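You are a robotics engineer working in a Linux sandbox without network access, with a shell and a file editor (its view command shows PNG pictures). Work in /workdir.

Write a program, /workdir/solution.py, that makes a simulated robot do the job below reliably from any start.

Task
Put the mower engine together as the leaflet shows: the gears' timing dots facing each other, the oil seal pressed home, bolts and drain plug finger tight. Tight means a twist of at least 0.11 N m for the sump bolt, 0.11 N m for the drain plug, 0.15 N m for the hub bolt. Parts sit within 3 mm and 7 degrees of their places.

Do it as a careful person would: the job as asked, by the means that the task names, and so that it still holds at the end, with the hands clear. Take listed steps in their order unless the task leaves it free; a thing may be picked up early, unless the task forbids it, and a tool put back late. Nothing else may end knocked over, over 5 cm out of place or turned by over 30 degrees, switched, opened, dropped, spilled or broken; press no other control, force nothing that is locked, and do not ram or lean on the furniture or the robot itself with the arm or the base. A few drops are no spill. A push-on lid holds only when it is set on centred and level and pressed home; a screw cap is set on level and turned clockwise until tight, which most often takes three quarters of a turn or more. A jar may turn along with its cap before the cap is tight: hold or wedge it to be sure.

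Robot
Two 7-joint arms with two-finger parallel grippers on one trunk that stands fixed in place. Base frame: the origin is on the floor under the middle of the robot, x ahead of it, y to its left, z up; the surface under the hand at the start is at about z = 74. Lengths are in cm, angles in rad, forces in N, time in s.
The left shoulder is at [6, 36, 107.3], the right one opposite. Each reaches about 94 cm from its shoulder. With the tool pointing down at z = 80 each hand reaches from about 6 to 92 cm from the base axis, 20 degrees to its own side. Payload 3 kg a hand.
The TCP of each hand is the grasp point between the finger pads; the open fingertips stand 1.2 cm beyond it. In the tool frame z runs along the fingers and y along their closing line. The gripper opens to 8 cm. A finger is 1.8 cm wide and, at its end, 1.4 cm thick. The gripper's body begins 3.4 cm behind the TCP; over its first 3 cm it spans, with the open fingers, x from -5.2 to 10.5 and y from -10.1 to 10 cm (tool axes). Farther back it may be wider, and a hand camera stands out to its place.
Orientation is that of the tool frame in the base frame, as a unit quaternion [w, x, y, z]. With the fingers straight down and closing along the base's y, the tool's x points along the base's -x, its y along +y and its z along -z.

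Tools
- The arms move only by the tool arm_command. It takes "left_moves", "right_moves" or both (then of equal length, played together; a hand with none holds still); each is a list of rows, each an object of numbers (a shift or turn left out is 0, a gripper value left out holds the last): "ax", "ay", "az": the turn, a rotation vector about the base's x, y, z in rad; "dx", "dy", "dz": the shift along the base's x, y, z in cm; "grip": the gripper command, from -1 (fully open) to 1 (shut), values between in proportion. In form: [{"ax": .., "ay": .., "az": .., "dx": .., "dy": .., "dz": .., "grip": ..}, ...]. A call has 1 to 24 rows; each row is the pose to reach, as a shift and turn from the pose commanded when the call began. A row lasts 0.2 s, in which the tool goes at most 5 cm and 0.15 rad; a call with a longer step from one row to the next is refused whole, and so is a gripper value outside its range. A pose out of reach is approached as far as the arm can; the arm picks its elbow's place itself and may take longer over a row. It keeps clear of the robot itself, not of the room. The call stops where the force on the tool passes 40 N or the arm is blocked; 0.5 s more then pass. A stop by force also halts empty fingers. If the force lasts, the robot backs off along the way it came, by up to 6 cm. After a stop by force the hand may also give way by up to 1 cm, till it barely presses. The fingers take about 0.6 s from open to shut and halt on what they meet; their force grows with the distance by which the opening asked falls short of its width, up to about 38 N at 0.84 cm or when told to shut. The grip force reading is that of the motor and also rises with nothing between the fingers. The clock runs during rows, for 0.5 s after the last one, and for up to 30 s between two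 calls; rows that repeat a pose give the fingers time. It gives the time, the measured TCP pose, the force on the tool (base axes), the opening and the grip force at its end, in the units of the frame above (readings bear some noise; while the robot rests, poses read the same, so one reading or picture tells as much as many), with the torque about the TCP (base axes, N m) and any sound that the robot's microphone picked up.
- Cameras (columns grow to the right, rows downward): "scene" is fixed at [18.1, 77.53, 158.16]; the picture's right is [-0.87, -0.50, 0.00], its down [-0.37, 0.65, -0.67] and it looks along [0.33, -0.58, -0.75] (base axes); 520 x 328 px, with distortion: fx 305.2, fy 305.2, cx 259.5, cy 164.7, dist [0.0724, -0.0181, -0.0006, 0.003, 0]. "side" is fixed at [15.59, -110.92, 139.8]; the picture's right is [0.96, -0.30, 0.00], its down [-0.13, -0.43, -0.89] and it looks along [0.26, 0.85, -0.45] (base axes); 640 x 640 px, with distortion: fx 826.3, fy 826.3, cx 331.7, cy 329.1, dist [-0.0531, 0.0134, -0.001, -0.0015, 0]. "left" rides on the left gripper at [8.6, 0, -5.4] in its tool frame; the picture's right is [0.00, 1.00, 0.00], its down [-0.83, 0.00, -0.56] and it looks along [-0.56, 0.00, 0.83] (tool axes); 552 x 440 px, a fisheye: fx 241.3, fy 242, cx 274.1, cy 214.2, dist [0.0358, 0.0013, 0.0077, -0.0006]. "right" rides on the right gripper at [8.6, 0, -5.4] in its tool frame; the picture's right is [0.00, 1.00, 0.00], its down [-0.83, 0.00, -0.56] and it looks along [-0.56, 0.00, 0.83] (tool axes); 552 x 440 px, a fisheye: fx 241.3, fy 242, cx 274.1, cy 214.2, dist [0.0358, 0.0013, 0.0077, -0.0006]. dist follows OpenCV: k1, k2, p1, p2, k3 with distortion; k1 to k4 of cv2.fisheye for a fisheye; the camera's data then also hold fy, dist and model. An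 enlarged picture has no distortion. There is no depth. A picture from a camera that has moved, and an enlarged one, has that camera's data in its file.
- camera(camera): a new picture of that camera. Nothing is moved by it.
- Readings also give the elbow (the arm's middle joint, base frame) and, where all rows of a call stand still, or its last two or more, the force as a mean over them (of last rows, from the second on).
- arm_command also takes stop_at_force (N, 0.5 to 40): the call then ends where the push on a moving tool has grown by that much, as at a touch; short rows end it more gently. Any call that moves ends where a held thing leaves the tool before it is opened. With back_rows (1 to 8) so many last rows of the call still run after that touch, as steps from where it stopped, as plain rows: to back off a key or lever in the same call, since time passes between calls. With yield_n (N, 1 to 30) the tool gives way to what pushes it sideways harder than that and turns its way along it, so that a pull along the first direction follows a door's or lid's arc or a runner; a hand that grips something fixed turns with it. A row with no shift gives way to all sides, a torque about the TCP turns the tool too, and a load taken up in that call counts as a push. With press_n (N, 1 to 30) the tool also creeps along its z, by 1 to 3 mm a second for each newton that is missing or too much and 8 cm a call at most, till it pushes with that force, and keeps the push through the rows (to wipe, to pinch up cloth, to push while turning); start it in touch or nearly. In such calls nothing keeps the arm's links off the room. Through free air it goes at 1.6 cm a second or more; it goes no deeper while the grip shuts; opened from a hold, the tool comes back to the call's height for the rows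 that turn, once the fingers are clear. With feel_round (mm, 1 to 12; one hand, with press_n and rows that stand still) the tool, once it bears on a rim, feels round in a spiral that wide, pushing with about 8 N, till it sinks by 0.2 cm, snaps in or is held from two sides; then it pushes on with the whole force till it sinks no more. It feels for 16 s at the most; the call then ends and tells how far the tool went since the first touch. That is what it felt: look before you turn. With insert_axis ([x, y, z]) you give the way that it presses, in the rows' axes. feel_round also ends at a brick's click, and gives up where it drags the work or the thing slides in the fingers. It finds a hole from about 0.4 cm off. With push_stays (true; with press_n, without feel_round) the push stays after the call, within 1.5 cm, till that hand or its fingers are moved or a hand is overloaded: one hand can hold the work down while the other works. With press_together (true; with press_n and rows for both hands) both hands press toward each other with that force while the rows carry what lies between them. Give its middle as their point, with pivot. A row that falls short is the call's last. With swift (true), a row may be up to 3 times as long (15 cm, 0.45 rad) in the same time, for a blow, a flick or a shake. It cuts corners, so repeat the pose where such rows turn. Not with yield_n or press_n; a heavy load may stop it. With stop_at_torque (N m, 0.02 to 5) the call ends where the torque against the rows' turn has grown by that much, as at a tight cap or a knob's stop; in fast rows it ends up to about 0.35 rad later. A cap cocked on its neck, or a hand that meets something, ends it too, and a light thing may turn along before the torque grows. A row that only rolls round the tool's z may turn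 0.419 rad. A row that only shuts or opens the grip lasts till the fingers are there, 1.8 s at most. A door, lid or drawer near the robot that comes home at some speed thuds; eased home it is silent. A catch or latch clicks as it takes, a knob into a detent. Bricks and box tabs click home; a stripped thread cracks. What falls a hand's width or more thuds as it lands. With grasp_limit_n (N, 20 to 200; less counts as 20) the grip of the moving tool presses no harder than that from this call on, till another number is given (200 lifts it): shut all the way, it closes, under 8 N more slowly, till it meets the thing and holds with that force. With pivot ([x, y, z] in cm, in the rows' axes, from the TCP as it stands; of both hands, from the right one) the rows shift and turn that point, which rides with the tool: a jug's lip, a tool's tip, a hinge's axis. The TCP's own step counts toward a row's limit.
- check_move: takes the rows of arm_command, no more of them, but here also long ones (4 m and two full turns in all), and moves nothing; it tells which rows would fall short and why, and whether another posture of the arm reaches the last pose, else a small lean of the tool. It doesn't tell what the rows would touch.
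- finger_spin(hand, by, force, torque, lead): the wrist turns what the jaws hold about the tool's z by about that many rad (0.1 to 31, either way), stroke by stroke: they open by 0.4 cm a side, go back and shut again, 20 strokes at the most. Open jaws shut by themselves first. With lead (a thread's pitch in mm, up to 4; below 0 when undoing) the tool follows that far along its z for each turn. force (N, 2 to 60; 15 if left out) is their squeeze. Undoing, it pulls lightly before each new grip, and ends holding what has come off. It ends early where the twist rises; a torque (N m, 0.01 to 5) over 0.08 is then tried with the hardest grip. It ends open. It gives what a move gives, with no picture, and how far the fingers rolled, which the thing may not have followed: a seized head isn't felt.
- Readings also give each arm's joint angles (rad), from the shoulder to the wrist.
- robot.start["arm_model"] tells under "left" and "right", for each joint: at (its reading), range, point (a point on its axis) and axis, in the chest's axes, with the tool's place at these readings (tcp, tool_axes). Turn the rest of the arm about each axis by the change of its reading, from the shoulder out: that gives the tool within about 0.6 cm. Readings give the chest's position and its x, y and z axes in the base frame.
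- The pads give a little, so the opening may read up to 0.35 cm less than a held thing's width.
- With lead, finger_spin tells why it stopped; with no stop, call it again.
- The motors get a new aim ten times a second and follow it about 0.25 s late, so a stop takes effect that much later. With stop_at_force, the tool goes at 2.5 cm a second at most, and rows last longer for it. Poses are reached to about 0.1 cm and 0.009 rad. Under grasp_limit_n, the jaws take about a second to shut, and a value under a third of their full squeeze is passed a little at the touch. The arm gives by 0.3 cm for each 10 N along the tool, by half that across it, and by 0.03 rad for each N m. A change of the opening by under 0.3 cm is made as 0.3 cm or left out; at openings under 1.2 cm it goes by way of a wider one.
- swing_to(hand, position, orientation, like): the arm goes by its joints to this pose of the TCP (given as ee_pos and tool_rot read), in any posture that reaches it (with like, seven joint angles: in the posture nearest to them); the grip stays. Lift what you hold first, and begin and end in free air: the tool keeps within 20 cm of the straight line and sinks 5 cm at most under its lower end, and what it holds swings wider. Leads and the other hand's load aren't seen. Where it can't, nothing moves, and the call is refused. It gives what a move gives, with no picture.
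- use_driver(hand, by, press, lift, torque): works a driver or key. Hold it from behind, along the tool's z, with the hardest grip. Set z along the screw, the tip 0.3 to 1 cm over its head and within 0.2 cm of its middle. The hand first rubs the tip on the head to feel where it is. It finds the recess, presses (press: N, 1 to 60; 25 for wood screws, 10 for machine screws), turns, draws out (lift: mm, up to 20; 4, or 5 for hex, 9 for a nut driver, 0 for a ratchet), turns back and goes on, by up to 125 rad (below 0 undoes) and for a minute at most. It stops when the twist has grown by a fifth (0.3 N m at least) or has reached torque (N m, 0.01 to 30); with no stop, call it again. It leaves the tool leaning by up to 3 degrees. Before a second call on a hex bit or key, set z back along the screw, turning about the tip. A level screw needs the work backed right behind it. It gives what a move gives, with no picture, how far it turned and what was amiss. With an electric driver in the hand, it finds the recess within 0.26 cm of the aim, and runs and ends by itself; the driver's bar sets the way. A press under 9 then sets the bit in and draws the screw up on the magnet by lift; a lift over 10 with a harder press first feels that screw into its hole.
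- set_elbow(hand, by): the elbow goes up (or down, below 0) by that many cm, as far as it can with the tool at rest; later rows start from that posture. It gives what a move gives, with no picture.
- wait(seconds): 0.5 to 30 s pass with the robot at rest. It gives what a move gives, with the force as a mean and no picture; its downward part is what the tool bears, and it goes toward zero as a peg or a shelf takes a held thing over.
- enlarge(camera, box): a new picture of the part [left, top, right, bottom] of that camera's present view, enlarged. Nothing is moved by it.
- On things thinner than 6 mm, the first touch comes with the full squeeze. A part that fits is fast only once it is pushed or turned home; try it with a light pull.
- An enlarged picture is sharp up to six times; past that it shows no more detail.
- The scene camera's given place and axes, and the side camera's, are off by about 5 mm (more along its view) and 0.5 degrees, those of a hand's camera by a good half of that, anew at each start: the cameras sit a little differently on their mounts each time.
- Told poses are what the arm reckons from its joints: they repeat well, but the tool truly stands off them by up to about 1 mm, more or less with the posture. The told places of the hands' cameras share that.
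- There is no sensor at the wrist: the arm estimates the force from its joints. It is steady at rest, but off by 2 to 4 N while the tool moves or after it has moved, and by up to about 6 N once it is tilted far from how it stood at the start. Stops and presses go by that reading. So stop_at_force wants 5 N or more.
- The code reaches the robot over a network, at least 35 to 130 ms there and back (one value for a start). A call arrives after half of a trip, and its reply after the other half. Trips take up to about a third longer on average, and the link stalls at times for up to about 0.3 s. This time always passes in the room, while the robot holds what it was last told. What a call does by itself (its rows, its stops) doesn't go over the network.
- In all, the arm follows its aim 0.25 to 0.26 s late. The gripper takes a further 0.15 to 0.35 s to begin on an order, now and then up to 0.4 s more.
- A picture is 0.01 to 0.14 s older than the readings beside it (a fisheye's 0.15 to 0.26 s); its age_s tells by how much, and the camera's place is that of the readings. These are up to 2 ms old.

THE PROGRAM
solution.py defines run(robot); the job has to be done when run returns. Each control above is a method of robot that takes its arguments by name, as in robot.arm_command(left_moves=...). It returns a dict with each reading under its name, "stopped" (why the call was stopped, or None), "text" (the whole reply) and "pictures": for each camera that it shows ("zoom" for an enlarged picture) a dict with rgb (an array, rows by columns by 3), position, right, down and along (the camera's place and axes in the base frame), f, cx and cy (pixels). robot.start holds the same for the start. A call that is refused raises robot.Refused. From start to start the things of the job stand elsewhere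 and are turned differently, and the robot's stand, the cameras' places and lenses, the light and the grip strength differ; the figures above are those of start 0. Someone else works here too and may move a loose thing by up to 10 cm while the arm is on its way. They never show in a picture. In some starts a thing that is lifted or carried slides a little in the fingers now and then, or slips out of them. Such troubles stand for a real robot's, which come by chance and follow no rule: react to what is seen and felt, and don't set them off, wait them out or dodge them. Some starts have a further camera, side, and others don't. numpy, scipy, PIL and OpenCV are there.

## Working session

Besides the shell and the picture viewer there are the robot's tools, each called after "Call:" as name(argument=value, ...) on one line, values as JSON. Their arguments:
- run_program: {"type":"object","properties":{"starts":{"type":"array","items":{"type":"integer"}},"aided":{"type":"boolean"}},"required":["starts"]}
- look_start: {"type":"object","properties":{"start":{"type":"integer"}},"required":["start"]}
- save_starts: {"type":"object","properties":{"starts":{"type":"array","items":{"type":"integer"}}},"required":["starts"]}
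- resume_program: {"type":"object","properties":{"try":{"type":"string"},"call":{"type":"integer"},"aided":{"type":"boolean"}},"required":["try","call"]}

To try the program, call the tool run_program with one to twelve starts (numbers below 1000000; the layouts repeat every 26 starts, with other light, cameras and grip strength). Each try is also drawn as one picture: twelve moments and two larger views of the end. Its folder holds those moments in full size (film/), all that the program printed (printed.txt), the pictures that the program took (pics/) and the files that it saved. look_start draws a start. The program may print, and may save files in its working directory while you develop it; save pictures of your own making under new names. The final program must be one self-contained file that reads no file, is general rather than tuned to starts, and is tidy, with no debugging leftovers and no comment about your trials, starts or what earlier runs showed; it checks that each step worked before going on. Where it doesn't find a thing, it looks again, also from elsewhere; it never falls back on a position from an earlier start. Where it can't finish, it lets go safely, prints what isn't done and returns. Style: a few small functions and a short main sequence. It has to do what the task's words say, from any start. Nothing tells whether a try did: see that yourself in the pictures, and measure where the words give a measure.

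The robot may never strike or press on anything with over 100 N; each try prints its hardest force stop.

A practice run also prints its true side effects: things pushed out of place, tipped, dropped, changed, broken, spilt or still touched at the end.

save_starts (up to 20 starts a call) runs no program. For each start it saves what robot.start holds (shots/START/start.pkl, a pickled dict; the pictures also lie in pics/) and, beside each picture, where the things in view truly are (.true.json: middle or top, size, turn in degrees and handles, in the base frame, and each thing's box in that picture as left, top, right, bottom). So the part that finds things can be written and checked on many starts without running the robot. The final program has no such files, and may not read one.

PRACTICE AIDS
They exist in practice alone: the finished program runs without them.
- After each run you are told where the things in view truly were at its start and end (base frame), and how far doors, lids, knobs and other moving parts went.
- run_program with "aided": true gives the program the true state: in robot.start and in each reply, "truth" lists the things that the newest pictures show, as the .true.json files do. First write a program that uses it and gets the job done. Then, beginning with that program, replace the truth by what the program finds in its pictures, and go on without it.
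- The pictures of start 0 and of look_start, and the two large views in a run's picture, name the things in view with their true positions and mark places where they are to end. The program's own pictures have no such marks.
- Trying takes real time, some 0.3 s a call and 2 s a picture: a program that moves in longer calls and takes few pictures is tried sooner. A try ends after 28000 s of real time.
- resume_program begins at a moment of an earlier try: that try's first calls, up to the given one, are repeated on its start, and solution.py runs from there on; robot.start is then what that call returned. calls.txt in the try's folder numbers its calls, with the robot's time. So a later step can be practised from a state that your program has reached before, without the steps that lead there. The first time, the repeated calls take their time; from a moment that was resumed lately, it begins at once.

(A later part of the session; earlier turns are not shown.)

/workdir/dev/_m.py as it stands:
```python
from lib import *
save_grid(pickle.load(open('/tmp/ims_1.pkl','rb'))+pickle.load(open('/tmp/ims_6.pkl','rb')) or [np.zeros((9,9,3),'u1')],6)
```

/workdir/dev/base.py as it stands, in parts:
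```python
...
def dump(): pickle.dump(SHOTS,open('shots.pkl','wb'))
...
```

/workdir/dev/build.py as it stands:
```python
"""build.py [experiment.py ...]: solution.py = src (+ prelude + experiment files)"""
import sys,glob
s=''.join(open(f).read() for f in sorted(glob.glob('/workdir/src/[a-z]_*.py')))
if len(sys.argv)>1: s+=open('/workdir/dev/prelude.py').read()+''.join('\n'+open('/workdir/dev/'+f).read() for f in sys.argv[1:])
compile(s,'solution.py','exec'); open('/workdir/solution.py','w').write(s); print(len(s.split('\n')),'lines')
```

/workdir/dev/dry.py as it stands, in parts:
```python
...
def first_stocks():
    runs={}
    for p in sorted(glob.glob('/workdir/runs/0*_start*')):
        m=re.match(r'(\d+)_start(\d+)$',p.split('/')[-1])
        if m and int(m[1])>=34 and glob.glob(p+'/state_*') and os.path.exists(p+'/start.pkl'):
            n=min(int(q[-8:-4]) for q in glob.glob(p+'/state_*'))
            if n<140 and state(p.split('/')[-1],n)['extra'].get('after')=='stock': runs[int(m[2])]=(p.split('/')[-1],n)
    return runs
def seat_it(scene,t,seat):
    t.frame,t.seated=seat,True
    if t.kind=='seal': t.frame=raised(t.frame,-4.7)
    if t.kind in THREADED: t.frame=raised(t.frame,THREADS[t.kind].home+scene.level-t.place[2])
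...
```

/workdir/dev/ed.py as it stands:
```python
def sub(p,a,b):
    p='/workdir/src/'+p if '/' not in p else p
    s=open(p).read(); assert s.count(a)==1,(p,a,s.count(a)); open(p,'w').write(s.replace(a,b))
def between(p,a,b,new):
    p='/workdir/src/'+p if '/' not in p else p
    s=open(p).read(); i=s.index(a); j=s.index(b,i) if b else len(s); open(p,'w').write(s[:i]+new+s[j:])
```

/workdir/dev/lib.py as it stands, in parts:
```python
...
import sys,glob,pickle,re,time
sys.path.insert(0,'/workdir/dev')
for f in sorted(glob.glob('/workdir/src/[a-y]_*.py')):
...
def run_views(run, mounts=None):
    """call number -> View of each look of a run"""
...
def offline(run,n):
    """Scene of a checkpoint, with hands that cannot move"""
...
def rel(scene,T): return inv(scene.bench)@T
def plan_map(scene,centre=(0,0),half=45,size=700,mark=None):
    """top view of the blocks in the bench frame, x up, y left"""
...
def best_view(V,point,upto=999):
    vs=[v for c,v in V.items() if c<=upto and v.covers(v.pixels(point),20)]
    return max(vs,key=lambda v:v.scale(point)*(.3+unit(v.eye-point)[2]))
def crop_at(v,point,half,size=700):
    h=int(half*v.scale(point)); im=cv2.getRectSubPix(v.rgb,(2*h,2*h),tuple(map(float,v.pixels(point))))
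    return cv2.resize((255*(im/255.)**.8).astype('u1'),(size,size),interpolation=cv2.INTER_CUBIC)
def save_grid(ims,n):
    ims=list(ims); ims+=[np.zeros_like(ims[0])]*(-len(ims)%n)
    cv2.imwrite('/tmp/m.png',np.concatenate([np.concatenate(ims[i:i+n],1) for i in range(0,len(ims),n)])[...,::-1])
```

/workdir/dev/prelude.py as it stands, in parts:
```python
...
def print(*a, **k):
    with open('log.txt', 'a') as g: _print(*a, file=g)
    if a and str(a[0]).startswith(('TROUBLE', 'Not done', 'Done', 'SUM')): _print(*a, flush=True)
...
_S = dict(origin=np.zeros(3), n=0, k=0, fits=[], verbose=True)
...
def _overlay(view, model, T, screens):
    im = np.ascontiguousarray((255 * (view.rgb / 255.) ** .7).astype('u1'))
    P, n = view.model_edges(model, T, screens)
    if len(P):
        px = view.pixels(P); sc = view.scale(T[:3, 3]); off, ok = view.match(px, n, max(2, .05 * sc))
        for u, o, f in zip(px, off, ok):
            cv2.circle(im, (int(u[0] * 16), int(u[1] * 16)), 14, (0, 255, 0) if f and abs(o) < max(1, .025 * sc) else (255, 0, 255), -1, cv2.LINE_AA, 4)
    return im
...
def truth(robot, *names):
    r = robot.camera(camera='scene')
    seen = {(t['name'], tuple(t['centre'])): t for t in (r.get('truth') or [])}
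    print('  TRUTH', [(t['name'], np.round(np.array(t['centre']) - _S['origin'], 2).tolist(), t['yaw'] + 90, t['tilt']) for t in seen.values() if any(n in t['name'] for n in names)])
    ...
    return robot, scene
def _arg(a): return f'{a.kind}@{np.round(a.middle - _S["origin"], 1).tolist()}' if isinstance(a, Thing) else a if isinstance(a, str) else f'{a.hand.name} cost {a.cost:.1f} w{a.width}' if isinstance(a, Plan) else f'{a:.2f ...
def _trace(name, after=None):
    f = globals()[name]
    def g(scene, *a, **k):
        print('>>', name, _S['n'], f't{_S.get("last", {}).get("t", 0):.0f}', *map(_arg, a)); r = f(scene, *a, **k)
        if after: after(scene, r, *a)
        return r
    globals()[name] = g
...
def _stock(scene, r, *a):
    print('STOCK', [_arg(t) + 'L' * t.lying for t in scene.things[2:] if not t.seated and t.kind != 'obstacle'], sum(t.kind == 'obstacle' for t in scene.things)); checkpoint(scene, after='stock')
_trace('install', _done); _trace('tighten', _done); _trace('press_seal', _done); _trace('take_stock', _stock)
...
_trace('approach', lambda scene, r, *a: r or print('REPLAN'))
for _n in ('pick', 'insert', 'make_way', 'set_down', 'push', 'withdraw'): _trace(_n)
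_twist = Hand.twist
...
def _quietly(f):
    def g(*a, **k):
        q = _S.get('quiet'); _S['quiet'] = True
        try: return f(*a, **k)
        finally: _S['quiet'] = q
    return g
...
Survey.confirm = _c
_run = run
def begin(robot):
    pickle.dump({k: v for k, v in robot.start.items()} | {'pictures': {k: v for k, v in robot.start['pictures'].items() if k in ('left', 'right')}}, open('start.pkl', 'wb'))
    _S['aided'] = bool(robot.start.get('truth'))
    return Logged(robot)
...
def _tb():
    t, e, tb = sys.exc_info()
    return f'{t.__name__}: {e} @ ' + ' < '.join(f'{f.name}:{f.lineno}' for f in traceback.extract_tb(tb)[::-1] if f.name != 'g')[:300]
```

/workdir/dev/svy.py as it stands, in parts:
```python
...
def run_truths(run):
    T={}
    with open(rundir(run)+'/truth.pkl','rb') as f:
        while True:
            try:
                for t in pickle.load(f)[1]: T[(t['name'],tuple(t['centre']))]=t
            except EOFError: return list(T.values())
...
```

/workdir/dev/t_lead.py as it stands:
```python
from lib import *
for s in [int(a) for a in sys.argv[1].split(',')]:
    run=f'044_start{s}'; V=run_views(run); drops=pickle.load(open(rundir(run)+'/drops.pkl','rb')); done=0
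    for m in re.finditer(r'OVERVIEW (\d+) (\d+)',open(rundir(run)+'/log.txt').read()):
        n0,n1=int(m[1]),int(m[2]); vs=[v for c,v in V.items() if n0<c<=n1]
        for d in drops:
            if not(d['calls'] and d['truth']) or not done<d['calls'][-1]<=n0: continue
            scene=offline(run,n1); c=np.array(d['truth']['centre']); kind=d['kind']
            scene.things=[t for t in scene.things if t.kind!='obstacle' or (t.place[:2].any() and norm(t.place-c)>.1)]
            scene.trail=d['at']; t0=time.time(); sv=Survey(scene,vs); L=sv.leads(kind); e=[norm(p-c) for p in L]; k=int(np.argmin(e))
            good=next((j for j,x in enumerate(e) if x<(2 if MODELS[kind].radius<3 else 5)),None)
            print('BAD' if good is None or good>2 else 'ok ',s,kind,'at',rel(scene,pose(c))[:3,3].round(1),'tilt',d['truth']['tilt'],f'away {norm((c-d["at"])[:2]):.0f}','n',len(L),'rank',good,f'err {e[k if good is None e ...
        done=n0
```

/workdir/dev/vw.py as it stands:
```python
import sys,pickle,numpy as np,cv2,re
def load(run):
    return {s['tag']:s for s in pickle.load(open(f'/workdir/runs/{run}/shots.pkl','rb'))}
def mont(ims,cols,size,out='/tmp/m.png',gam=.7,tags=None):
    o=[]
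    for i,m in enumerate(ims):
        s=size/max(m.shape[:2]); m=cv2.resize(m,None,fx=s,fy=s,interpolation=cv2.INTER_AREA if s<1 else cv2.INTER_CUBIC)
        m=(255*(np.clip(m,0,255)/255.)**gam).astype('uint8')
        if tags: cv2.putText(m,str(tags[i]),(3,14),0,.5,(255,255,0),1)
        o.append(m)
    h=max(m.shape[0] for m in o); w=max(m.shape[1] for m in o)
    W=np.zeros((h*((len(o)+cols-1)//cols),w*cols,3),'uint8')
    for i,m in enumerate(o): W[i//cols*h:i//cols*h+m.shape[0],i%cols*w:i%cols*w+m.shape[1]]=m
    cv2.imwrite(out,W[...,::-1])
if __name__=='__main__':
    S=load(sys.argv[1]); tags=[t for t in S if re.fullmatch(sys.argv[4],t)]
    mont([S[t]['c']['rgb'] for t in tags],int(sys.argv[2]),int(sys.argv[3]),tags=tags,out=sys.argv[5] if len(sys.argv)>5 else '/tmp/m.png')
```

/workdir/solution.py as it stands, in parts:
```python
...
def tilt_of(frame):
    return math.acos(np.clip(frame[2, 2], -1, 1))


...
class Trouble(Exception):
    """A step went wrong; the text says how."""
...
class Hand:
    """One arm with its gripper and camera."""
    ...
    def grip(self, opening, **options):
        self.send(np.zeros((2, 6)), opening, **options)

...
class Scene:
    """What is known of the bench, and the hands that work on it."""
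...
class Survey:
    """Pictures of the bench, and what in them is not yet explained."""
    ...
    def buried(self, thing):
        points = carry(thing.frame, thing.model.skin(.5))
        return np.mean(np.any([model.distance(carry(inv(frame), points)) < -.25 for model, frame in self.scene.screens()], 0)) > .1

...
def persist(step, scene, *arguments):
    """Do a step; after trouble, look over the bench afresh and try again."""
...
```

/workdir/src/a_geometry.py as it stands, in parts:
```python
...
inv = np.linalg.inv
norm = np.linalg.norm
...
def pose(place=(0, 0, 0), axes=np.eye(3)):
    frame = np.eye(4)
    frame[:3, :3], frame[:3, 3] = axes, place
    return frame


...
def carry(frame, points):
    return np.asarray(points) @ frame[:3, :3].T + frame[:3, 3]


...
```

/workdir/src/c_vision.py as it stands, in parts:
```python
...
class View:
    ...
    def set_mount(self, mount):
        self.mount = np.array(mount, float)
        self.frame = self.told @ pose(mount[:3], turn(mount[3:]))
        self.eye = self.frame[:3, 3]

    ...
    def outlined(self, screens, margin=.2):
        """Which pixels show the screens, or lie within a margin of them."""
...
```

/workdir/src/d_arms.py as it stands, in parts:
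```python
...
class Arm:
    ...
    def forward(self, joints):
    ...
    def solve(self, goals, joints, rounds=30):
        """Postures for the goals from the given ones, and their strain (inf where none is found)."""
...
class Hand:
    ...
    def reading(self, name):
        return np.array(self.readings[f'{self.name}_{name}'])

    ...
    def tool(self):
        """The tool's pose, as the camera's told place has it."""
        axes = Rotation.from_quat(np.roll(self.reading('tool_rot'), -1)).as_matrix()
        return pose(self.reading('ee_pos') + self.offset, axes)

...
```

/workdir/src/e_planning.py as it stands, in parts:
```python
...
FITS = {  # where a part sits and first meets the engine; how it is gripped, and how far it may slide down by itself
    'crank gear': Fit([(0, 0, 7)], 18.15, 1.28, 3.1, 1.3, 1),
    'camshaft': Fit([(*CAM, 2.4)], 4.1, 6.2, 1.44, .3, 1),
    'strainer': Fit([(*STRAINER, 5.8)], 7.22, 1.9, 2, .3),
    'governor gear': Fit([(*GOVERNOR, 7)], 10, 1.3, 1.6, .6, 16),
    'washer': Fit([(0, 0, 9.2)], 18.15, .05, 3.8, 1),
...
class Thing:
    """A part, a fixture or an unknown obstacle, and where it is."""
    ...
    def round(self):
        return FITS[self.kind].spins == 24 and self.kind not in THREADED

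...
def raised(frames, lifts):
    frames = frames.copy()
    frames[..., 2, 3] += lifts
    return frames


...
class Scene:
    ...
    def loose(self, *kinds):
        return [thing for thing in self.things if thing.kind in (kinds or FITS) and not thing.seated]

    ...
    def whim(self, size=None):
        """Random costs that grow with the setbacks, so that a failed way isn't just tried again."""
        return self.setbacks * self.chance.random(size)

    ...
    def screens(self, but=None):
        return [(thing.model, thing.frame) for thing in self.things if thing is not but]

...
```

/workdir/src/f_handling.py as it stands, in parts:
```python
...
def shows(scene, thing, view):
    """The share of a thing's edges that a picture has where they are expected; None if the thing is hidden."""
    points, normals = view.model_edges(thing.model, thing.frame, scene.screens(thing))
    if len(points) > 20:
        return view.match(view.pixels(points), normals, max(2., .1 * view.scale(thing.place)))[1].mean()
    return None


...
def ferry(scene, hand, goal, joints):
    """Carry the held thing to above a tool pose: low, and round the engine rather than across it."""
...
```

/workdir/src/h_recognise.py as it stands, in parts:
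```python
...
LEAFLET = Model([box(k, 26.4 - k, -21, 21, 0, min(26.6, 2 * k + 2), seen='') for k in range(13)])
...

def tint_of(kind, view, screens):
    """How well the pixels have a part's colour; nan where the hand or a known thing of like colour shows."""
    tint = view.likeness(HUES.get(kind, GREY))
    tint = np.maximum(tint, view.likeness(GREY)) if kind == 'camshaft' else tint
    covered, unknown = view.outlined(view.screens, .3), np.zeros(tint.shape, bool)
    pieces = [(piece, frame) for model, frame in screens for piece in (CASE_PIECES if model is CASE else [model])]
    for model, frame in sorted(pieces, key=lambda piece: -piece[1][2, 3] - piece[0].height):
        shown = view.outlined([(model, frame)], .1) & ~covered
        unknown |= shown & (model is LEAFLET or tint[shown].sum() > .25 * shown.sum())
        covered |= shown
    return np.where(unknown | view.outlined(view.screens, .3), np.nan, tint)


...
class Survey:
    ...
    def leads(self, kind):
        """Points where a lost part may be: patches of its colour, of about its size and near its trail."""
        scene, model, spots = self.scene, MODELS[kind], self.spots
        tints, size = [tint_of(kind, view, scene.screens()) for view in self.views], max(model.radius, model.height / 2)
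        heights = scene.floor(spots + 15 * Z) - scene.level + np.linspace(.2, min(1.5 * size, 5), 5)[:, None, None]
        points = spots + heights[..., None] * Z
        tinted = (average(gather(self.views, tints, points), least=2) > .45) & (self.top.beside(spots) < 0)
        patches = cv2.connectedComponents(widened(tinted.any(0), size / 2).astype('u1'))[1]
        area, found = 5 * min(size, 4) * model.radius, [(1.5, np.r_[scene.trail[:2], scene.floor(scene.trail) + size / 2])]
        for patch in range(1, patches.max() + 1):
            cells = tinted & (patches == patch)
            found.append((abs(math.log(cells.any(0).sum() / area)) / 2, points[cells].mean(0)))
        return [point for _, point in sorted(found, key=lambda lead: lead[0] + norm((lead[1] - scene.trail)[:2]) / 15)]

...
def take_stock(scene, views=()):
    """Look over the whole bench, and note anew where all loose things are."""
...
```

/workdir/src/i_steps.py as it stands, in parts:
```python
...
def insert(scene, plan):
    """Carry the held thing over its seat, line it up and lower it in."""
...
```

View /tmp/m.png

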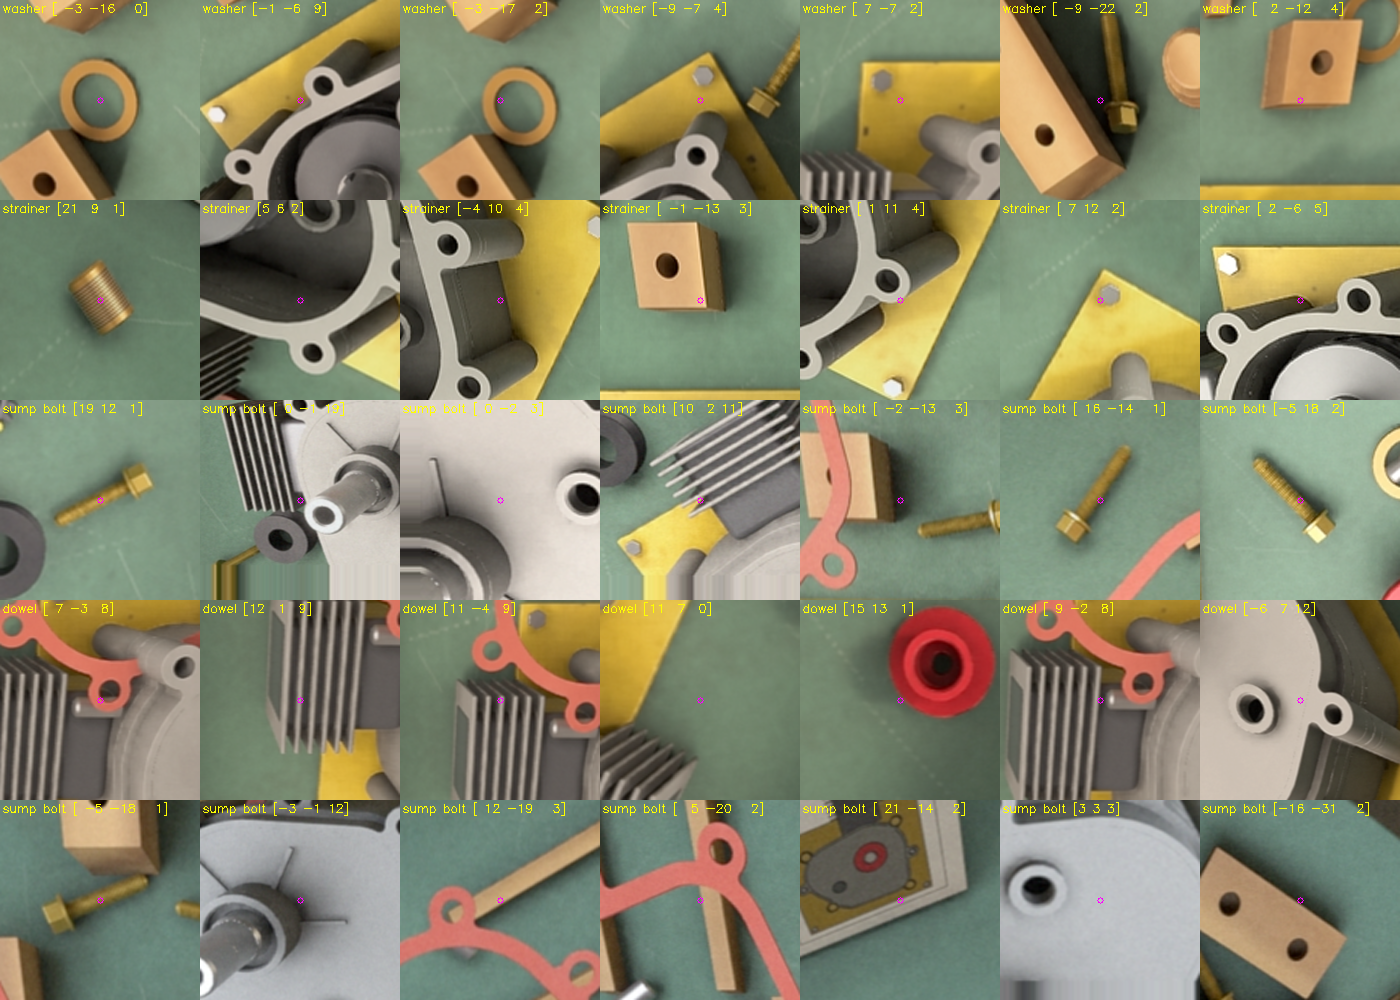

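```bash
cd /workdir; cat > /tmp/e.py <<'EOF'
import sys; sys.path.insert(0,'/workdir/dev')
from ed import *
H,D,E,I,F='src/h_recognise.py','src/d_arms.py','src/e_planning.py','src/i_steps.py','src/f_handling.py'
sub(H,'''def tint_of(kind, view, screens):
    """How well the pixels have a part's colour; nan where the hand or a known thing of like colour shows."""''','''def tint_of(kind, view, screens, margin=0):
    """How well the pixels have a part's colour; nan on and round the hand and the known things of like colour."""''')
sub(H,'''        unknown |= shown & (model is LEAFLET or tint[shown].sum() > .25 * shown.sum())
''','''        if model is LEAFLET or tint[shown].sum() > .25 * shown.sum():
            unknown |= view.outlined([(model, frame)], margin) if margin else shown
''')
sub(H,"tint_of(kind, view, scene.screens()) for view in self.views], max","tint_of(kind, view, scene.screens(), .5) for view in self.views], max")
sub(H,"key=lambda lead: lead[0] + norm((lead[1] - scene.trail)[:2]) / 15)]","key=lambda lead: lead[0] + norm((lead[1] - scene.trail)[:2]) / 20 + scene.whim() / 3)]")
EOF
python3 /tmp/e.py; (dev/r dev/t_lead.py 1,3,4 > /tmp/a.txt 2>&1 & dev/r dev/t_lead.py 6,7,8 > /tmp/b.txt 2>&1; wait); cat /tmp/a.txt /tmp/b.txt | grep -v "rank 0"
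```

```text
ok  1 washer at [ -3.2 -16.5   0.1] tilt 0 away 1 n 24 rank 1 err 2.0 1s
ok  1 dowel at [ 6.7 -2.7  7.7] tilt 90 away 2 n 8 rank 2 err 1.9 1s
ok  1 sump bolt at [-10.9  47.5   0.7] tilt 83 away 18 n 11 rank 1 err 1.3 1s
BAD 3 camshaft at [30.9 27.5  3.6] tilt 146 away 27 n 12 rank 3 err 1.2 1s
ok  3 dowel at [-6.6 23.6  0.5] tilt 90 away 7 n 9 rank 1 err 0.5 1s
BAD 3 dowel at [-3.4  6.9  2.9] tilt 90 away 5 n 9 rank None err 8.5 1s
BAD 3 sump bolt at [19.3 11.6  0.7] tilt 83 away 23 n 10 rank 6 err 1.5 1s
ok  3 pulley at [14.1  9.   0.9] tilt 0 away 1 n 10 rank 1 err 1.0 1s
BAD 4 dowel at [15.5 14.   0.5] tilt 90 away 0 n 12 rank 4 err 0.5 1s
ok  4 gasket at [  0.5 -12.2   5.1] tilt 29 away 12 n 4 rank 1 err 3.8 1s
BAD 4 hub at [18.4 25.2  2.1] tilt 68 away 30 n 4 rank 3 err 0.6 1s
ok  6 washer at [-11.8   9.8   0.5] tilt 170 away 10 n 8 rank 1 err 1.2 1s
ok  6 spool at [ 5.4 10.9  1.3] tilt 0 away 5 n 8 rank 1 err 0.3 2s
BAD 6 sump bolt at [ -4.6 -18.1   0.7] tilt 84 away 17 n 6 rank None err 4.0 1s
BAD 6 seal at [  4.6 -14.4   0.4] tilt 180 away 1 n 15 rank 3 err 1.4 1s
BAD 7 crank gear at [-7.5 64.7  2. ] tilt 90 away 24 n 9 rank None err 21.9 1s
BAD 7 camshaft at [12.3 46.2  2.8] tilt 55 away 25 n 17 rank 3 err 1.0 1s
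ok  7 washer at [-5.5 62.4  0.1] tilt 180 away 14 n 13 rank 1 err 1.5 1s
BAD 8 strainer at [20.9  9.4  1.1] tilt 90 away 22 n 24 rank 15 err 0.2 1s
```

```bash
cd /workdir; sed -i 's/\[(1.5, np.r_\[scene.trail/[(1, np.r_[scene.trail/' src/h_recognise.py; sed -i "/if t.kind=='seal': t.frame=raised/d" dev/dry.py
cat > dev/t_ferry.py <<'EOF'
from dry import *
def teleport(hand,tool,joints):
    q=hand.arm.solve(tool[None],joints[None])[0][0]; r=hand.readings; n=hand.name
    r[n+'_joint angles']=q; r[n+'_ee_pos']=tool[:3,3]-hand.offset; r[n+'_tool_rot']=np.roll(Rotation.from_matrix(tool[:3,:3]).as_quat(),1); hand.aim=tool
runs=first_stocks(); ims=[]
for s in [int(a) for a in sys.argv[1].split(',')]:
    scene=offline(*runs[s]); im=plan_map(scene,(5,5),55,700); B=inv(scene.bench); k=700/110
    px=lambda P:np.c_[350-(P[:,1]-5)*k,350-(P[:,0]-5)*k].round().astype('i4')
    for kind in FITS:
        while scene.seats(kind):
            ts,seats=scene.loose(kind),scene.seats(kind)
            options=[(plan,t) for t in ts for seat in seats if (plan:=scene.plan(t,seat))]
            if not options:
                t=(ts or [Thing(kind,seats[0])])[0]; scene.things+=[t]*(not ts); seat_it(scene,t,seats[0]); continue
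            plan,t=min(options,key=lambda o:o[0].cost); h=plan.hand
            teleport(h,t.frame@plan.grasp,plan.fetch_joints); h.readings[h.name+'_opening']=plan.width; h.load,h.grasp=t,plan.grasp; scene.things.remove(t)
            way=[]; h.move=lambda g,**k:way.append((g,None)) or True; h.swing=lambda g,q:way.append((g,q)) or True
            t0=time.time(); goal=raised(plan.seat@h.grasp,max(0,scene.level+FITS[kind].mouth-plan.seat[2,3])+.8); ferry(scene,h,goal,plan.seat_joints)
            T=np.array([g for g,_ in way]); Q=np.array([q for _,q in way[1:]]); err=norm((h.arm.forward(Q)[0]-T[1:])[:,:3,3],axis=1).max()
            P=carry(B,(T@inv(h.grasp))[:,:3,3]); cv2.polylines(im,[px(P)],False,(0,255,0),1)
            print(s,kind,h.name,len(T),'z',P[:,2].round(1),f'dq {abs(np.diff(np.r_[[h.reading("joint angles")],Q],axis=0)).max():.2f} err {err:.2f} {time.time()-t0:.1f}s',flush=True)
            h.load=None; scene.things.append(t); seat_it(scene,t,min(seats,key=lambda seat:norm((seat-plan.seat)[:3,3])))
    ims.append(im)
pickle.dump(ims,open(f'/tmp/ims_{sys.argv[1][0]}.pkl','wb'))
EOF
(dev/r dev/t_ferry.py 0 > /tmp/a.txt 2>&1 & dev/r dev/t_ferry.py 9 > /tmp/b.txt 2>&1; wait); cat /tmp/a.txt /tmp/b.txt; echo "from lib import *
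save_grid(pickle.load(open('/tmp/ims_0.pkl','rb'))+pickle.load(open('/tmp/ims_9.pkl','rb')),2)" > dev/_m.py; dev/r dev/_m.py; head -30 dev/t_reg.py; head -30 dev/t_loc.py
```

```text
0 crank gear left 6 z [ 9.8 10.7 10.7  9.8 20.  20. ] dq 0.26 err 0.00 0.4s
0 camshaft right 5 z [ 3.3  5.2  9.8 15.3 15.3] dq 0.44 err 0.00 0.3s
0 strainer left 5 z [6.6 6.6 7.  9.8 9.8] dq 0.24 err 0.00 0.2s
0 governor gear left 7 z [ 3.8  6.6  6.6  5.8  5.8 11.8 11.8] dq 0.61 err 0.00 0.3s
0 washer right 5 z [ 6.9 16.  19.5 20.3 20.3] dq 0.47 err 0.00 0.3s
0 spool left 7 z [ 4.1  4.1  4.5  4.5  8.9 12.6 12.5] dq 0.62 err 0.00 0.3s
0 dowel left 7 z [ 3.8  3.8  3.8  3.3  3.3 10.  10. ] dq 0.46 err 0.00 0.3s
0 dowel right 6 z [10.2 10.2  3.8 13.8 13.8 12.1] dq 0.54 err 0.00 0.3s
0 gasket right 5 z [ 5.  11.2 20.1 20.1 20.1] dq 0.23 err 0.00 0.5s
0 cover left 6 z [ 5.1  5.3 11.4 20.2 20.2 20.2] dq 0.17 err 0.00 1.1s
0 sump bolt left 7 z [14.1 13.8 13.9 12.9 11.6 13.  12.9] dq 0.75 err 0.00 1.5s
0 sump bolt right 6 z [ 6.8  7.4  7.1  6.4 13.1 12.9] dq 0.54 err 0.00 0.4s
0 drain plug right 10 z [ 6.6  6.6 13.7 13.7 13.7 11.3 11.3  7.8 14.  14. ] dq 0.50 err 0.00 0.8s
0 seal right 3 z [10.3 20.  20. ] dq 0.45 err 0.00 0.3s
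0 pulley left 5 z [ 3.3  8.8 16.6 20.  20. ] dq 0.22 err 0.00 0.5s
0 hub left 4 z [ 7.5 14.  20.  20. ] dq 0.35 err 0.00 0.4s
9 crank gear left 6 z [ 3.3  3.3  3.3  9.8 20.  20. ] dq 0.19 err 0.00 0.3s
9 camshaft left 9 z [ 5.2  5.2  4.7  4.8  5.1  5.9 10.  15.3 15.2] dq 0.65 err 0.00 0.6s
9 strainer right 8 z [ 5.8  6.   4.   5.4  5.5  7.9 10.1  9.9] dq 0.62 err 0.00 0.4s
9 governor gear left 11 z [ 3.4  3.4  3.5  3.5  5.3  6.2  7.8  7.8  7.8 11.8 11.8] dq 0.47 err 0.00 0.6s
9 washer left 4 z [ 7.4 10.  20.  20. ] dq 0.36 err 0.00 0.2s
9 spool left 8 z [ 9.5  9.5  9.4  7.2  5.5  7.  11.8 11.8] dq 0.67 err 0.00 0.5s
9 dowel right 9 z [ 3.6  3.6  3.6  3.7 13.9 13.9 13.9 10.  10. ] dq 0.48 err 0.00 2.1s
9 dowel right 8 z [ 3.3  3.5  3.6  3.6  6.  13.8 13.8 13.7] dq 0.55 err 0.00 0.4s
9 gasket right 5 z [ 4.9 11.1 20.  20.  20. ] dq 0.21 err 0.00 0.8s
9 cover left 6 z [ 5.   9.4 11.2 19.2 20.1 20. ] dq 0.42 err 0.00 0.9s
9 sump bolt right 7 z [ 5.   6.8  8.2  7.3  5.5 13.2 12.9] dq 0.54 err 0.00 0.5s
9 sump bolt left 5 z [ 8.6 10.4  9.9 13.  13. ] dq 0.42 err 0.00 0.8s
9 sump bolt left 6 z [13.8 17.  16.  13.4 13.3 12.9] dq 0.54 err 0.00 0.4s
9 drain plug right 10 z [ 6.6  6.6  7.8 13.7 13.7 13.6  7.8  7.8 14.  14. ] dq 0.35 err 0.00 0.8s
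9 seal left 3 z [13. 20. 20.] dq 0.50 err 0.00 0.2s
9 pulley left 4 z [14. 14. 20. 20.] dq 0.29 err 0.00 0.4s
9 hub right 4 z [10.1 17.7 20.  20. ] dq 0.50 err 0.00 0.4s
"""offline: locate / regard on logged pictures of bolts"""
from lib import *
def frame_of(line,sc):
    m=re.search(r'at \[(.*?)\] yaw (\S+) axis \[(.*?)\]',line); p=np.array(m[1].split(),float)+sc.bench[:3,3]; z=unit(np.array(m[3].split(),float))
    x=np.array([math.cos(rad(float(m[2]))),math.sin(rad(float(m[2]))),0]); x=unit(x-z*(x@z)); return pose(p,np.c_[x,np.cross(z,x),z])
class H:
    def __init__(s,v,thing): s.tool,s.load,s.grasp,s.v=v.tool,thing,inv(thing.frame)@v.tool,v
    def look(s,*a): return s.v
for run in sys.argv[1:]:
    V=run_views(run); log=open(rundir(run)+'/log.txt').read().split('\n'); n=None; held=False; done=set()
    for l in log:
        if l.startswith('CHECKPOINT'): n=int(l.split()[1])
        if l.startswith('>> '): held=l.startswith('>> insert')
        m=re.match(r'  fit_(\d+)_\d+_(sumpbolt|hubbolt) share (\S+)',l)
        if held and m and int(m[1]) not in done and 'axis' in l:
            done.add(int(m[1])); sc=offline(run,n); t=Thing(m[2].replace('bolt',' bolt'),frame_of(l,sc)); t0=time.time()
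            h=H(V[int(m[1])],t)
            try: regard(sc,h); print(run,m[1],m[3],'tilt',np.degrees(tilt_of(t.frame)).round(1),'tool',(180-np.degrees(tilt_of(h.tool))).round(),round(time.time()-t0,1))
            except Trouble as e: print(run,m[1],e)
            held=False
"""offline: replay the locate calls of each approach to a lying bolt"""
from lib import *
for run in sys.argv[1:]:
    V=run_views(run); log=open(rundir(run)+'/log.txt').read().split('\n'); n=None; cur=None
    for l in log+['>> end']:
        if l.startswith('CHECKPOINT'): n=int(l.split()[1])
        if l.startswith('>> '):
            if cur and len(cur[2])==2:
                sc=offline(run,cur[0]); t=min(sc.loose(),key=lambda t:norm(t.middle-sc.bench[:3,3]-cur[1]))
                if norm(t.middle-sc.bench[:3,3]-cur[1])<.5:
                    vs=[]; t0=time.time(); out=[]
                    for c,span in zip(cur[2],(1.2,.3)):
                        vs.append(V[c]); s=locate(sc,t,vs,span); out.append((round(float(s),2),round(float(shows(sc,t,vs[-1])),2),float(np.degrees(tilt_of(t.frame)).round(1)),float((t.place[2]-sc.level).round(2))))
                    print(run,cur[2],out,round(time.time()-t0,1))
            m=re.match(r'>> approach.*bolt@\[(.*?)\]',l); cur=m and (n,np.array(m[1].split(','),float),[])
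        m=re.match(r'  fit_(\d+)_',l)
        if m and cur and int(m[1]) not in cur[2]: cur[2].append(int(m[1]))
```

```bash
cd /workdir; cat > /tmp/e.py <<'EOF'
import sys; sys.path.insert(0,'/workdir/dev')
from ed import *
P='dev/prelude.py'
sub(P,"for _n in ('pick', 'insert', 'make_way', 'set_down', 'push', 'withdraw'): _trace(_n)","for _n in ('pick', 'insert', 'shift', 'nudge', 'set_down', 'push', 'withdraw'): _trace(_n)")
sub(P,"def _arg(a): return f'{a.kind}@{np.round(a.middle - _S[\"origin\"], 1).tolist()}' if","def _arg(a): return f'{a.kind}@{np.round(a.middle - _S[\"origin\"], 1).tolist()}' + ('' if a.upright else f'/{np.degrees(tilt_of(a.frame)):.0f}') if")
sub(P,"cost {a.cost:.1f} w{a.width}' if","cost {a.cost:.1f} w{a.width} o{a.opening} to {np.round(a.seat[:3,3]-_S[\"origin\"],1).tolist()}/{np.degrees(tilt_of(a.seat)):.0f}' if")
sub(P,"[_arg(t) + 'L' * t.lying for t in","[_arg(t) for t in")
sub(P,"_run = run\n",'''_identify = _quietly(identify)
def identify(scene, thing, views):
    lead = _arg(thing); r = _identify(scene, thing, views); _S['k'] += 1
    print('EXAMINE', _S['n'], lead, '->', _arg(thing), f'score {r:.2f}', np.round(scene.rating[:4], 2), 'buried' * bool(buried(scene, thing)))
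    for j, v in enumerate(views): cv2.imwrite(f'fit_{_S["n"]:04d}_{_S["k"]:03d}{j}_id{thing.kind.replace(" ", "")}.jpg', _overlay(v, thing.model, thing.frame, scene.screens(thing))[..., ::-1], [1, 85])
    return r
_leads = Survey.leads
def _l(s, kind):
    r = _leads(s, kind); print('LEADS', kind, 'trail', np.round(s.scene.trail - _S['origin'], 1), [np.round(p - _S['origin']).astype(int).tolist() for p in r[:8]]); return r
Survey.leads = _l
_withdraw = withdraw
def withdraw(scene):
    _withdraw(scene)
    if _S.get('aided') and scene.task: truth(scene.hands[0].robot, scene.task.split()[0])
_run = run
''')
EOF
python3 /tmp/e.py
cat > dev/soft.py <<'EOF'
ATTEMPTS = 4
FORCED = .1
_rng = np.random.default_rng(int(time.time() * 1000) % 2 ** 31)
_ferry, _swing = ferry, Hand.swing
def ferry(scene, hand, goal, joints):
    _S['drop_in'] = _rng.integers(1, 6) if not scene.setbacks and _rng.random() < FORCED and hand.load.kind != 'cover' else 0
    try: _ferry(scene, hand, goal, joints)
    finally: _S['drop_in'] = 0
def _sw(hand, *a):
    r = _swing(hand, *a)
    if _S.get('drop_in'):
        _S['drop_in'] -= 1
        if not _S['drop_in']:
            thing, hand.load = hand.load, None; hand.grip(hand.opening + 1.2); hand.load, hand.origin = thing, None
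            raise Trouble(f'the {thing.kind} was let fall at {np.round((hand.tool @ inv(hand.grasp))[:3, 3] - _S["origin"]).astype(int).tolist()}')
    return r
Hand.swing = _sw
def run(robot):
    robot = begin(robot); readings = dict(robot.start); failed = []
    scene = Scene([Hand(robot, name, readings) for name in ('left', 'right')])
    try:
        persist(set_up, scene)
        for kind in list(FITS):
            try:
                scene.task = kind
                while scene.seats(kind): persist(install, scene, kind)
                if kind == 'seal': persist(press_seal, scene, next(t for t in scene.things if t.kind == kind))
            except Exception as e:
                print('TROUBLE', kind, str(e) if isinstance(e, Trouble) else _tb()); failed.append(kind)
                with contextlib.suppress(Trouble): withdraw(scene)
                FITS[kind] = FITS[kind]._replace(seats=[])
                if kind == 'cover': break
    except Exception: print('TROUBLE crash', _tb())
    print('SUM', f't{_S["last"]["t"]:.0f}', _S['n'], 'calls', f'cpu {time.process_time():.0f}', 'FAILED', failed, [l.strip()[13:] for l in open('log.txt') if l.startswith('Trouble')])
EOF
python3 dev/build.py soft.py && python3 -c "import solution"; python3 -m pyflakes solution.py 2>&1 | head; (dev/r dev/t_reg.py 043_start5 043_start9 > /tmp/a.txt 2>&1 & dev/r dev/t_loc.py 043_start5 043_start9 > /tmp/b.txt 2>&1; wait); cat /tmp/a.txt /tmp/b.txt
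```

```text
2386 lines
python3.13: No module named pyflakes
043_start5 0519 0.93 tilt 0.3 tool 69.0 0.9
043_start5 0549 0.92 tilt 0.1 tool 84.0 0.8
043_start5 0581 0.94 tilt 0.1 tool 69.0 0.7
043_start5 0635 0.80 tilt 1.4 tool 69.0 0.9
043_start5 1349 0.81 tilt 3.4 tool 59.0 0.8
043_start9 0447 0.94 tilt 0.2 tool 84.0 0.9
043_start9 0476 0.85 tilt 0.1 tool 84.0 0.7
043_start9 0506 0.83 tilt 0.2 tool 68.0 1.0
043_start9 0572 0.90 tilt 0.1 tool 69.0 0.9
043_start9 1579 0.88 tilt 0.3 tool 59.0 0.9
043_start5 [504, 507] [(0.94, 0.99, 83.5, 0.36), (0.88, 0.99, 83.5, 0.41)] 1.2
043_start5 [534, 537] [(0.93, 1.0, 83.5, 0.36), (0.91, 1.0, 83.5, 0.37)] 1.0
043_start5 [565, 568] [(0.92, 1.0, 83.5, 0.36), (0.89, 0.98, 83.5, 0.4)] 1.0
043_start5 [596, 599] [(0.86, 1.0, 83.5, 0.37), (0.89, 1.0, 83.5, 0.39)] 1.8
043_start5 [1308, 1311] [(0.82, 0.99, 74.0, 0.41), (0.79, 0.98, 74.0, 0.4)] 1.4
043_start9 [432, 435] [(0.9, 1.0, 100.5, 1.75), (0.89, 0.99, 99.9, 1.81)] 1.3
043_start9 [463, 466] [(0.92, 1.0, 83.5, 0.36), (0.89, 1.0, 83.5, 0.33)] 1.0
043_start9 [491, 494] [(0.8, 1.0, 83.5, 0.35), (0.79, 1.0, 83.5, 0.32)] 1.5
043_start9 [529, 532] [(0.83, 0.99, 83.5, 0.36), (0.86, 1.0, 83.8, 0.53)] 1.3
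043_start9 [1545, 1548] [(0.78, 1.0, 74.0, 0.41), (0.82, 0.99, 74.0, 0.41)] 1.4
```

```bash
cd /workdir; cat > dev/t_stock.py <<'EOF'
"""offline: first stock from the logged pictures, compared with the logged stock"""
from dry import *
import lib
runs=first_stocks()
for s in [int(a) for a in sys.argv[1].split(',')]:
    if s not in runs: continue
    run,n=runs[s]; old=offline(run,n); scene=offline(run,n); V=run_views(run); vs=[v for c,v in V.items() if c<=n and 'model' not in v.lens]
    for v in vs: v.set_mount(old.hands[v.hand=='right'].mount)
    scene.things=scene.things[:2]; lib.overview=lambda sc:vs[:16]; asked=[]
    Survey.confirm=lambda sv,t,tint:asked.append(f'{t.kind}@{rel(scene,t.frame)[:2,3].round()}') or any(norm(o.middle-t.middle)<1 for o in old.loose(t.kind))
    t0=time.time(); take_stock(scene)
    diff=[f'{t.kind}@{rel(scene,t.frame)[:3,3].round(1)}' for t in scene.loose() if not any(norm(o.middle-t.middle)<.4 for o in old.loose(t.kind))]
    print(s,run,len(scene.loose()),len(old.loose()),'diff',diff,'asked',asked,f'{time.time()-t0:.0f}s',flush=True)
EOF
(dev/r dev/t_stock.py 0,3,5 > /tmp/a.txt 2>&1 & dev/r dev/t_stock.py 7,9,12 > /tmp/b.txt 2>&1; wait); cat /tmp/a.txt /tmp/b.txt
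```

```text
0 043_start0 19 19 diff [] asked ['camshaft@[-8. 23.]', 'strainer@[-11. -28.]', 'spool@[12. 11.]', 'sump bolt@[-14.  -8.]', 'sump bolt@[-20. -28.]', 'hub bolt@[-3. 10.]', 'dowel@[-15. -14.]'] 62s
3 044_start3 18 18 diff [] asked ['crank gear@[22.  2.]', 'spool@[ -2. -20.]', 'spool@[ -2. -20.]', 'sump bolt@[ -8. -10.]', 'sump bolt@[ 17. -16.]', 'hub bolt@[  5. -13.]', 'dowel@[-18. -24.]', 'dowel@[ -6. -45.]'] 60s
5 043_start5 19 19 diff [] asked ['spool@[13.  3.]', 'sump bolt@[ 17. -10.]', 'hub bolt@[15. 64.]', 'hub bolt@[17. 65.]', 'hub bolt@[17.  0.]', 'dowel@[-14. -13.]'] 69s
7 044_start7 19 19 diff ['dowel@[14.2 63.4  0.5]'] asked ['camshaft@[ 2. 16.]', 'sump bolt@[ 17. -18.]', 'sump bolt@[6. 6.]', 'hub bolt@[  7. -10.]', 'dowel@[14. 63.]'] 67s
9 043_start9 19 19 diff ['sump bolt@[  4.9 -36.5   0.3]'] asked ['camshaft@[-12.   4.]', 'sump bolt@[-14.  -8.]', 'sump bolt@[  5. -37.]', 'hub bolt@[-14.  15.]'] 53s
12 043_start12 19 19 diff ['sump bolt@[-18.9 -42.3   0.4]'] asked ['spool@[11. 43.]', 'sump bolt@[ 13. -13.]', 'sump bolt@[ -2. -17.]', 'sump bolt@[-19. -42.]', 'hub bolt@[23.  7.]', 'dowel@[-13.  -3.]'] 70s
```

```bash
cd /workdir; grep -h "STOCK\|CONFIRM\|SUM drop dowel\|TROUBLE" runs/044_start7/log.txt | cut -c1-900; grep -h "STOCK\|CONFIRM" runs/044_start3/log.txt | cut -c1-900; cat > dev/t13.py <<'EOF'
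from dry import *
from svy import run_truths
ims=[]
for run,kind,pts in (('044_start7','dowel',[(14.2,63.4,.5)]),('044_start3','spool',[(-2,-20,.7)])):
    n=first_stocks()[int(run[9:])][1]; scene=offline(run,n); V=run_views(run)
    T=[t for t in run_truths(run) if kind in t['name']]; print([(rel(scene,pose(t['centre']))[:3,3].round(1),t['tilt']) for t in T][:5])
    for p in pts+[rel(scene,pose(t['centre']))[:3,3] for t in T[:2]]:
        p=carry(scene.bench,p); ims.append(crop_at(best_view(V,p,n),p,5,400))
save_grid(ims,3)
EOF
dev/r dev/t13.py
```

```text
CONFIRM camshaft@[2.2, 15.5, 4.1] True [0.54] [0.86 0.8  0.1 ]
CONFIRM sump bolt@[18.4, -20.3, 0.7]L True [0.58] [0.83 0.99 0.03]
CONFIRM sump bolt@[8.8, 5.5, 1.0]L True [0.52] [0.77 0.99 0.42]
CONFIRM hub bolt@[8.1, -10.4, 0.9]L True [0.52] [0.83 0.84 0.03]
CONFIRM dowel@[14.6, 64.5, 1.2] True [0.4] [0.69 0.98 0.36]
STOCK ['leaflet@[25.5, -2.0, 13.0]', 'gasket@[9.7, -28.9, 1.3]', 'cover@[-5.2, 35.7, 2.6]', 'camshaft@[2.2, 15.5, 4.1]', 'hub@[13.4, 15.2, 1.6]', 'pulley@[23.2, 34.6, 0.8]', 'washer@[-13.5, -21.3, 1.6]', 'crank gear@[1.3, 49.9, 1.0]', 'seal@[15.9, -13.3, 0.5]', 'governor gear@[-15.0, 11.9, 1.0]', 'drain plug@[-5.9, -37.2, 4.6]', 'strainer@[-17.9, -46.0, 1.5]', 'spool@[14.5, 9.3, 0.6]', 'sump bolt@[-12.5, -6.1, 0.7]L', 'sump bolt@[-14.1, 4.0, 0.6]L', 'sump bolt@[18.4, -20.3, 0.7]L', 'sump bolt@[8.8, 5.5, 1.0]L', 'hub bolt@[8.1, -10.4, 0.9]L', 'dowel@[-14.2, -14.2, 1.2]', 'dowel@[14.6, 64.5, 1.2]'] 3
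TROUBLE strainer Trouble: the strainer is not where it was @ approach:1626 < fetch:1701 < run:2044
TROUBLE spool Trouble: the spool slipped out @ ferry:1234 < set_down:1662 < make_way:1687 < fetch:1705 < run:2044
SUM drop dowel tilt [-8. 18. 17.] -> (array([-2.9, 14.9,  0.5]), 90)
SUM drop dowel tilt [-12.  50.  17.] -> []
TROUBLE cover Trouble: the cover slipped out @ ferry:1234 < insert:1714 < install:1801 < run:2042
TROUBLE sump bolt Trouble: the fingers did not get down round the sump bolt @ pick:1642 < fetch:1702 < run:2044
TROUBLE seal Trouble: no hand gets at the seal @ make_way:1689 < fetch:1705 < run:2044
TROUBLE hub bolt Trouble: no hand gets at the hub bolt @ make_way:1689 < fetch:1705 < run:2044
CONFIRM crank gear@[22.3, 2.3, 1.2] True [0.54] [0.8  0.96 0.02]
CONFIRM spool@[-3.4, -20.0, 0.8] False [0.26] [0.38 0.6  0.35]
CONFIRM spool@[-1.7, -20.7, 1.1]L False [0.21] [0.65 0.49 0.1 ]
CONFIRM spool@[-3.3, -20.1, 0.8]L False [0.2] [0.5  0.52 0.51]
CONFIRM sump bolt@[15.9, -14.2, 0.7]L True [0.39] [0.9  0.98 0.04]
CONFIRM hub bolt@[7.0, -12.6, 0.9]L True [0.5] [0.82 0.73 0.02]
CONFIRM dowel@[-17.9, -24.5, 1.2] True [0.54] [0.87 1.   0.02]
CONFIRM dowel@[-5.8, -45.6, 1.2] True [0.5] [0.88 0.97 0.02]
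STOCK ['leaflet@[27.5, -2.9, 13.0]', 'gasket@[9.7, -28.9, 1.2]', 'cover@[-6.6, 33.6, 2.6]', 'camshaft@[17.0, 32.5, 3.9]', 'hub@[3.0, 16.0, 1.5]', 'pulley@[28.9, 41.5, 0.9]', 'washer@[-13.4, -21.2, 1.5]', 'crank gear@[22.3, 2.3, 1.2]', 'seal@[-13.1, -39.0, 0.4]', 'governor gear@[15.9, 4.3, 1.0]', 'drain plug@[-6.0, -37.3, 4.6]', 'strainer@[-16.0, 16.0, 1.5]', 'sump bolt@[-15.4, -0.8, 0.6]L', 'sump bolt@[-5.1, -12.3, 0.7]L', 'sump bolt@[-10.1, -11.1, 0.7]L', 'sump bolt@[15.9, -14.2, 0.7]L', 'hub bolt@[7.0, -12.6, 0.9]L', 'dowel@[-17.9, -24.5, 1.2]', 'dowel@[-5.8, -45.6, 1.2]'] 5
[(array([-0.3, -6.7,  1.8]), 0), (array([-14.1, -14. ,   1.2]), 0), (array([-2.9, 14.9,  0.5]), 90)]
[(array([-16.3,  15.9,   0.7]), 0)]
```

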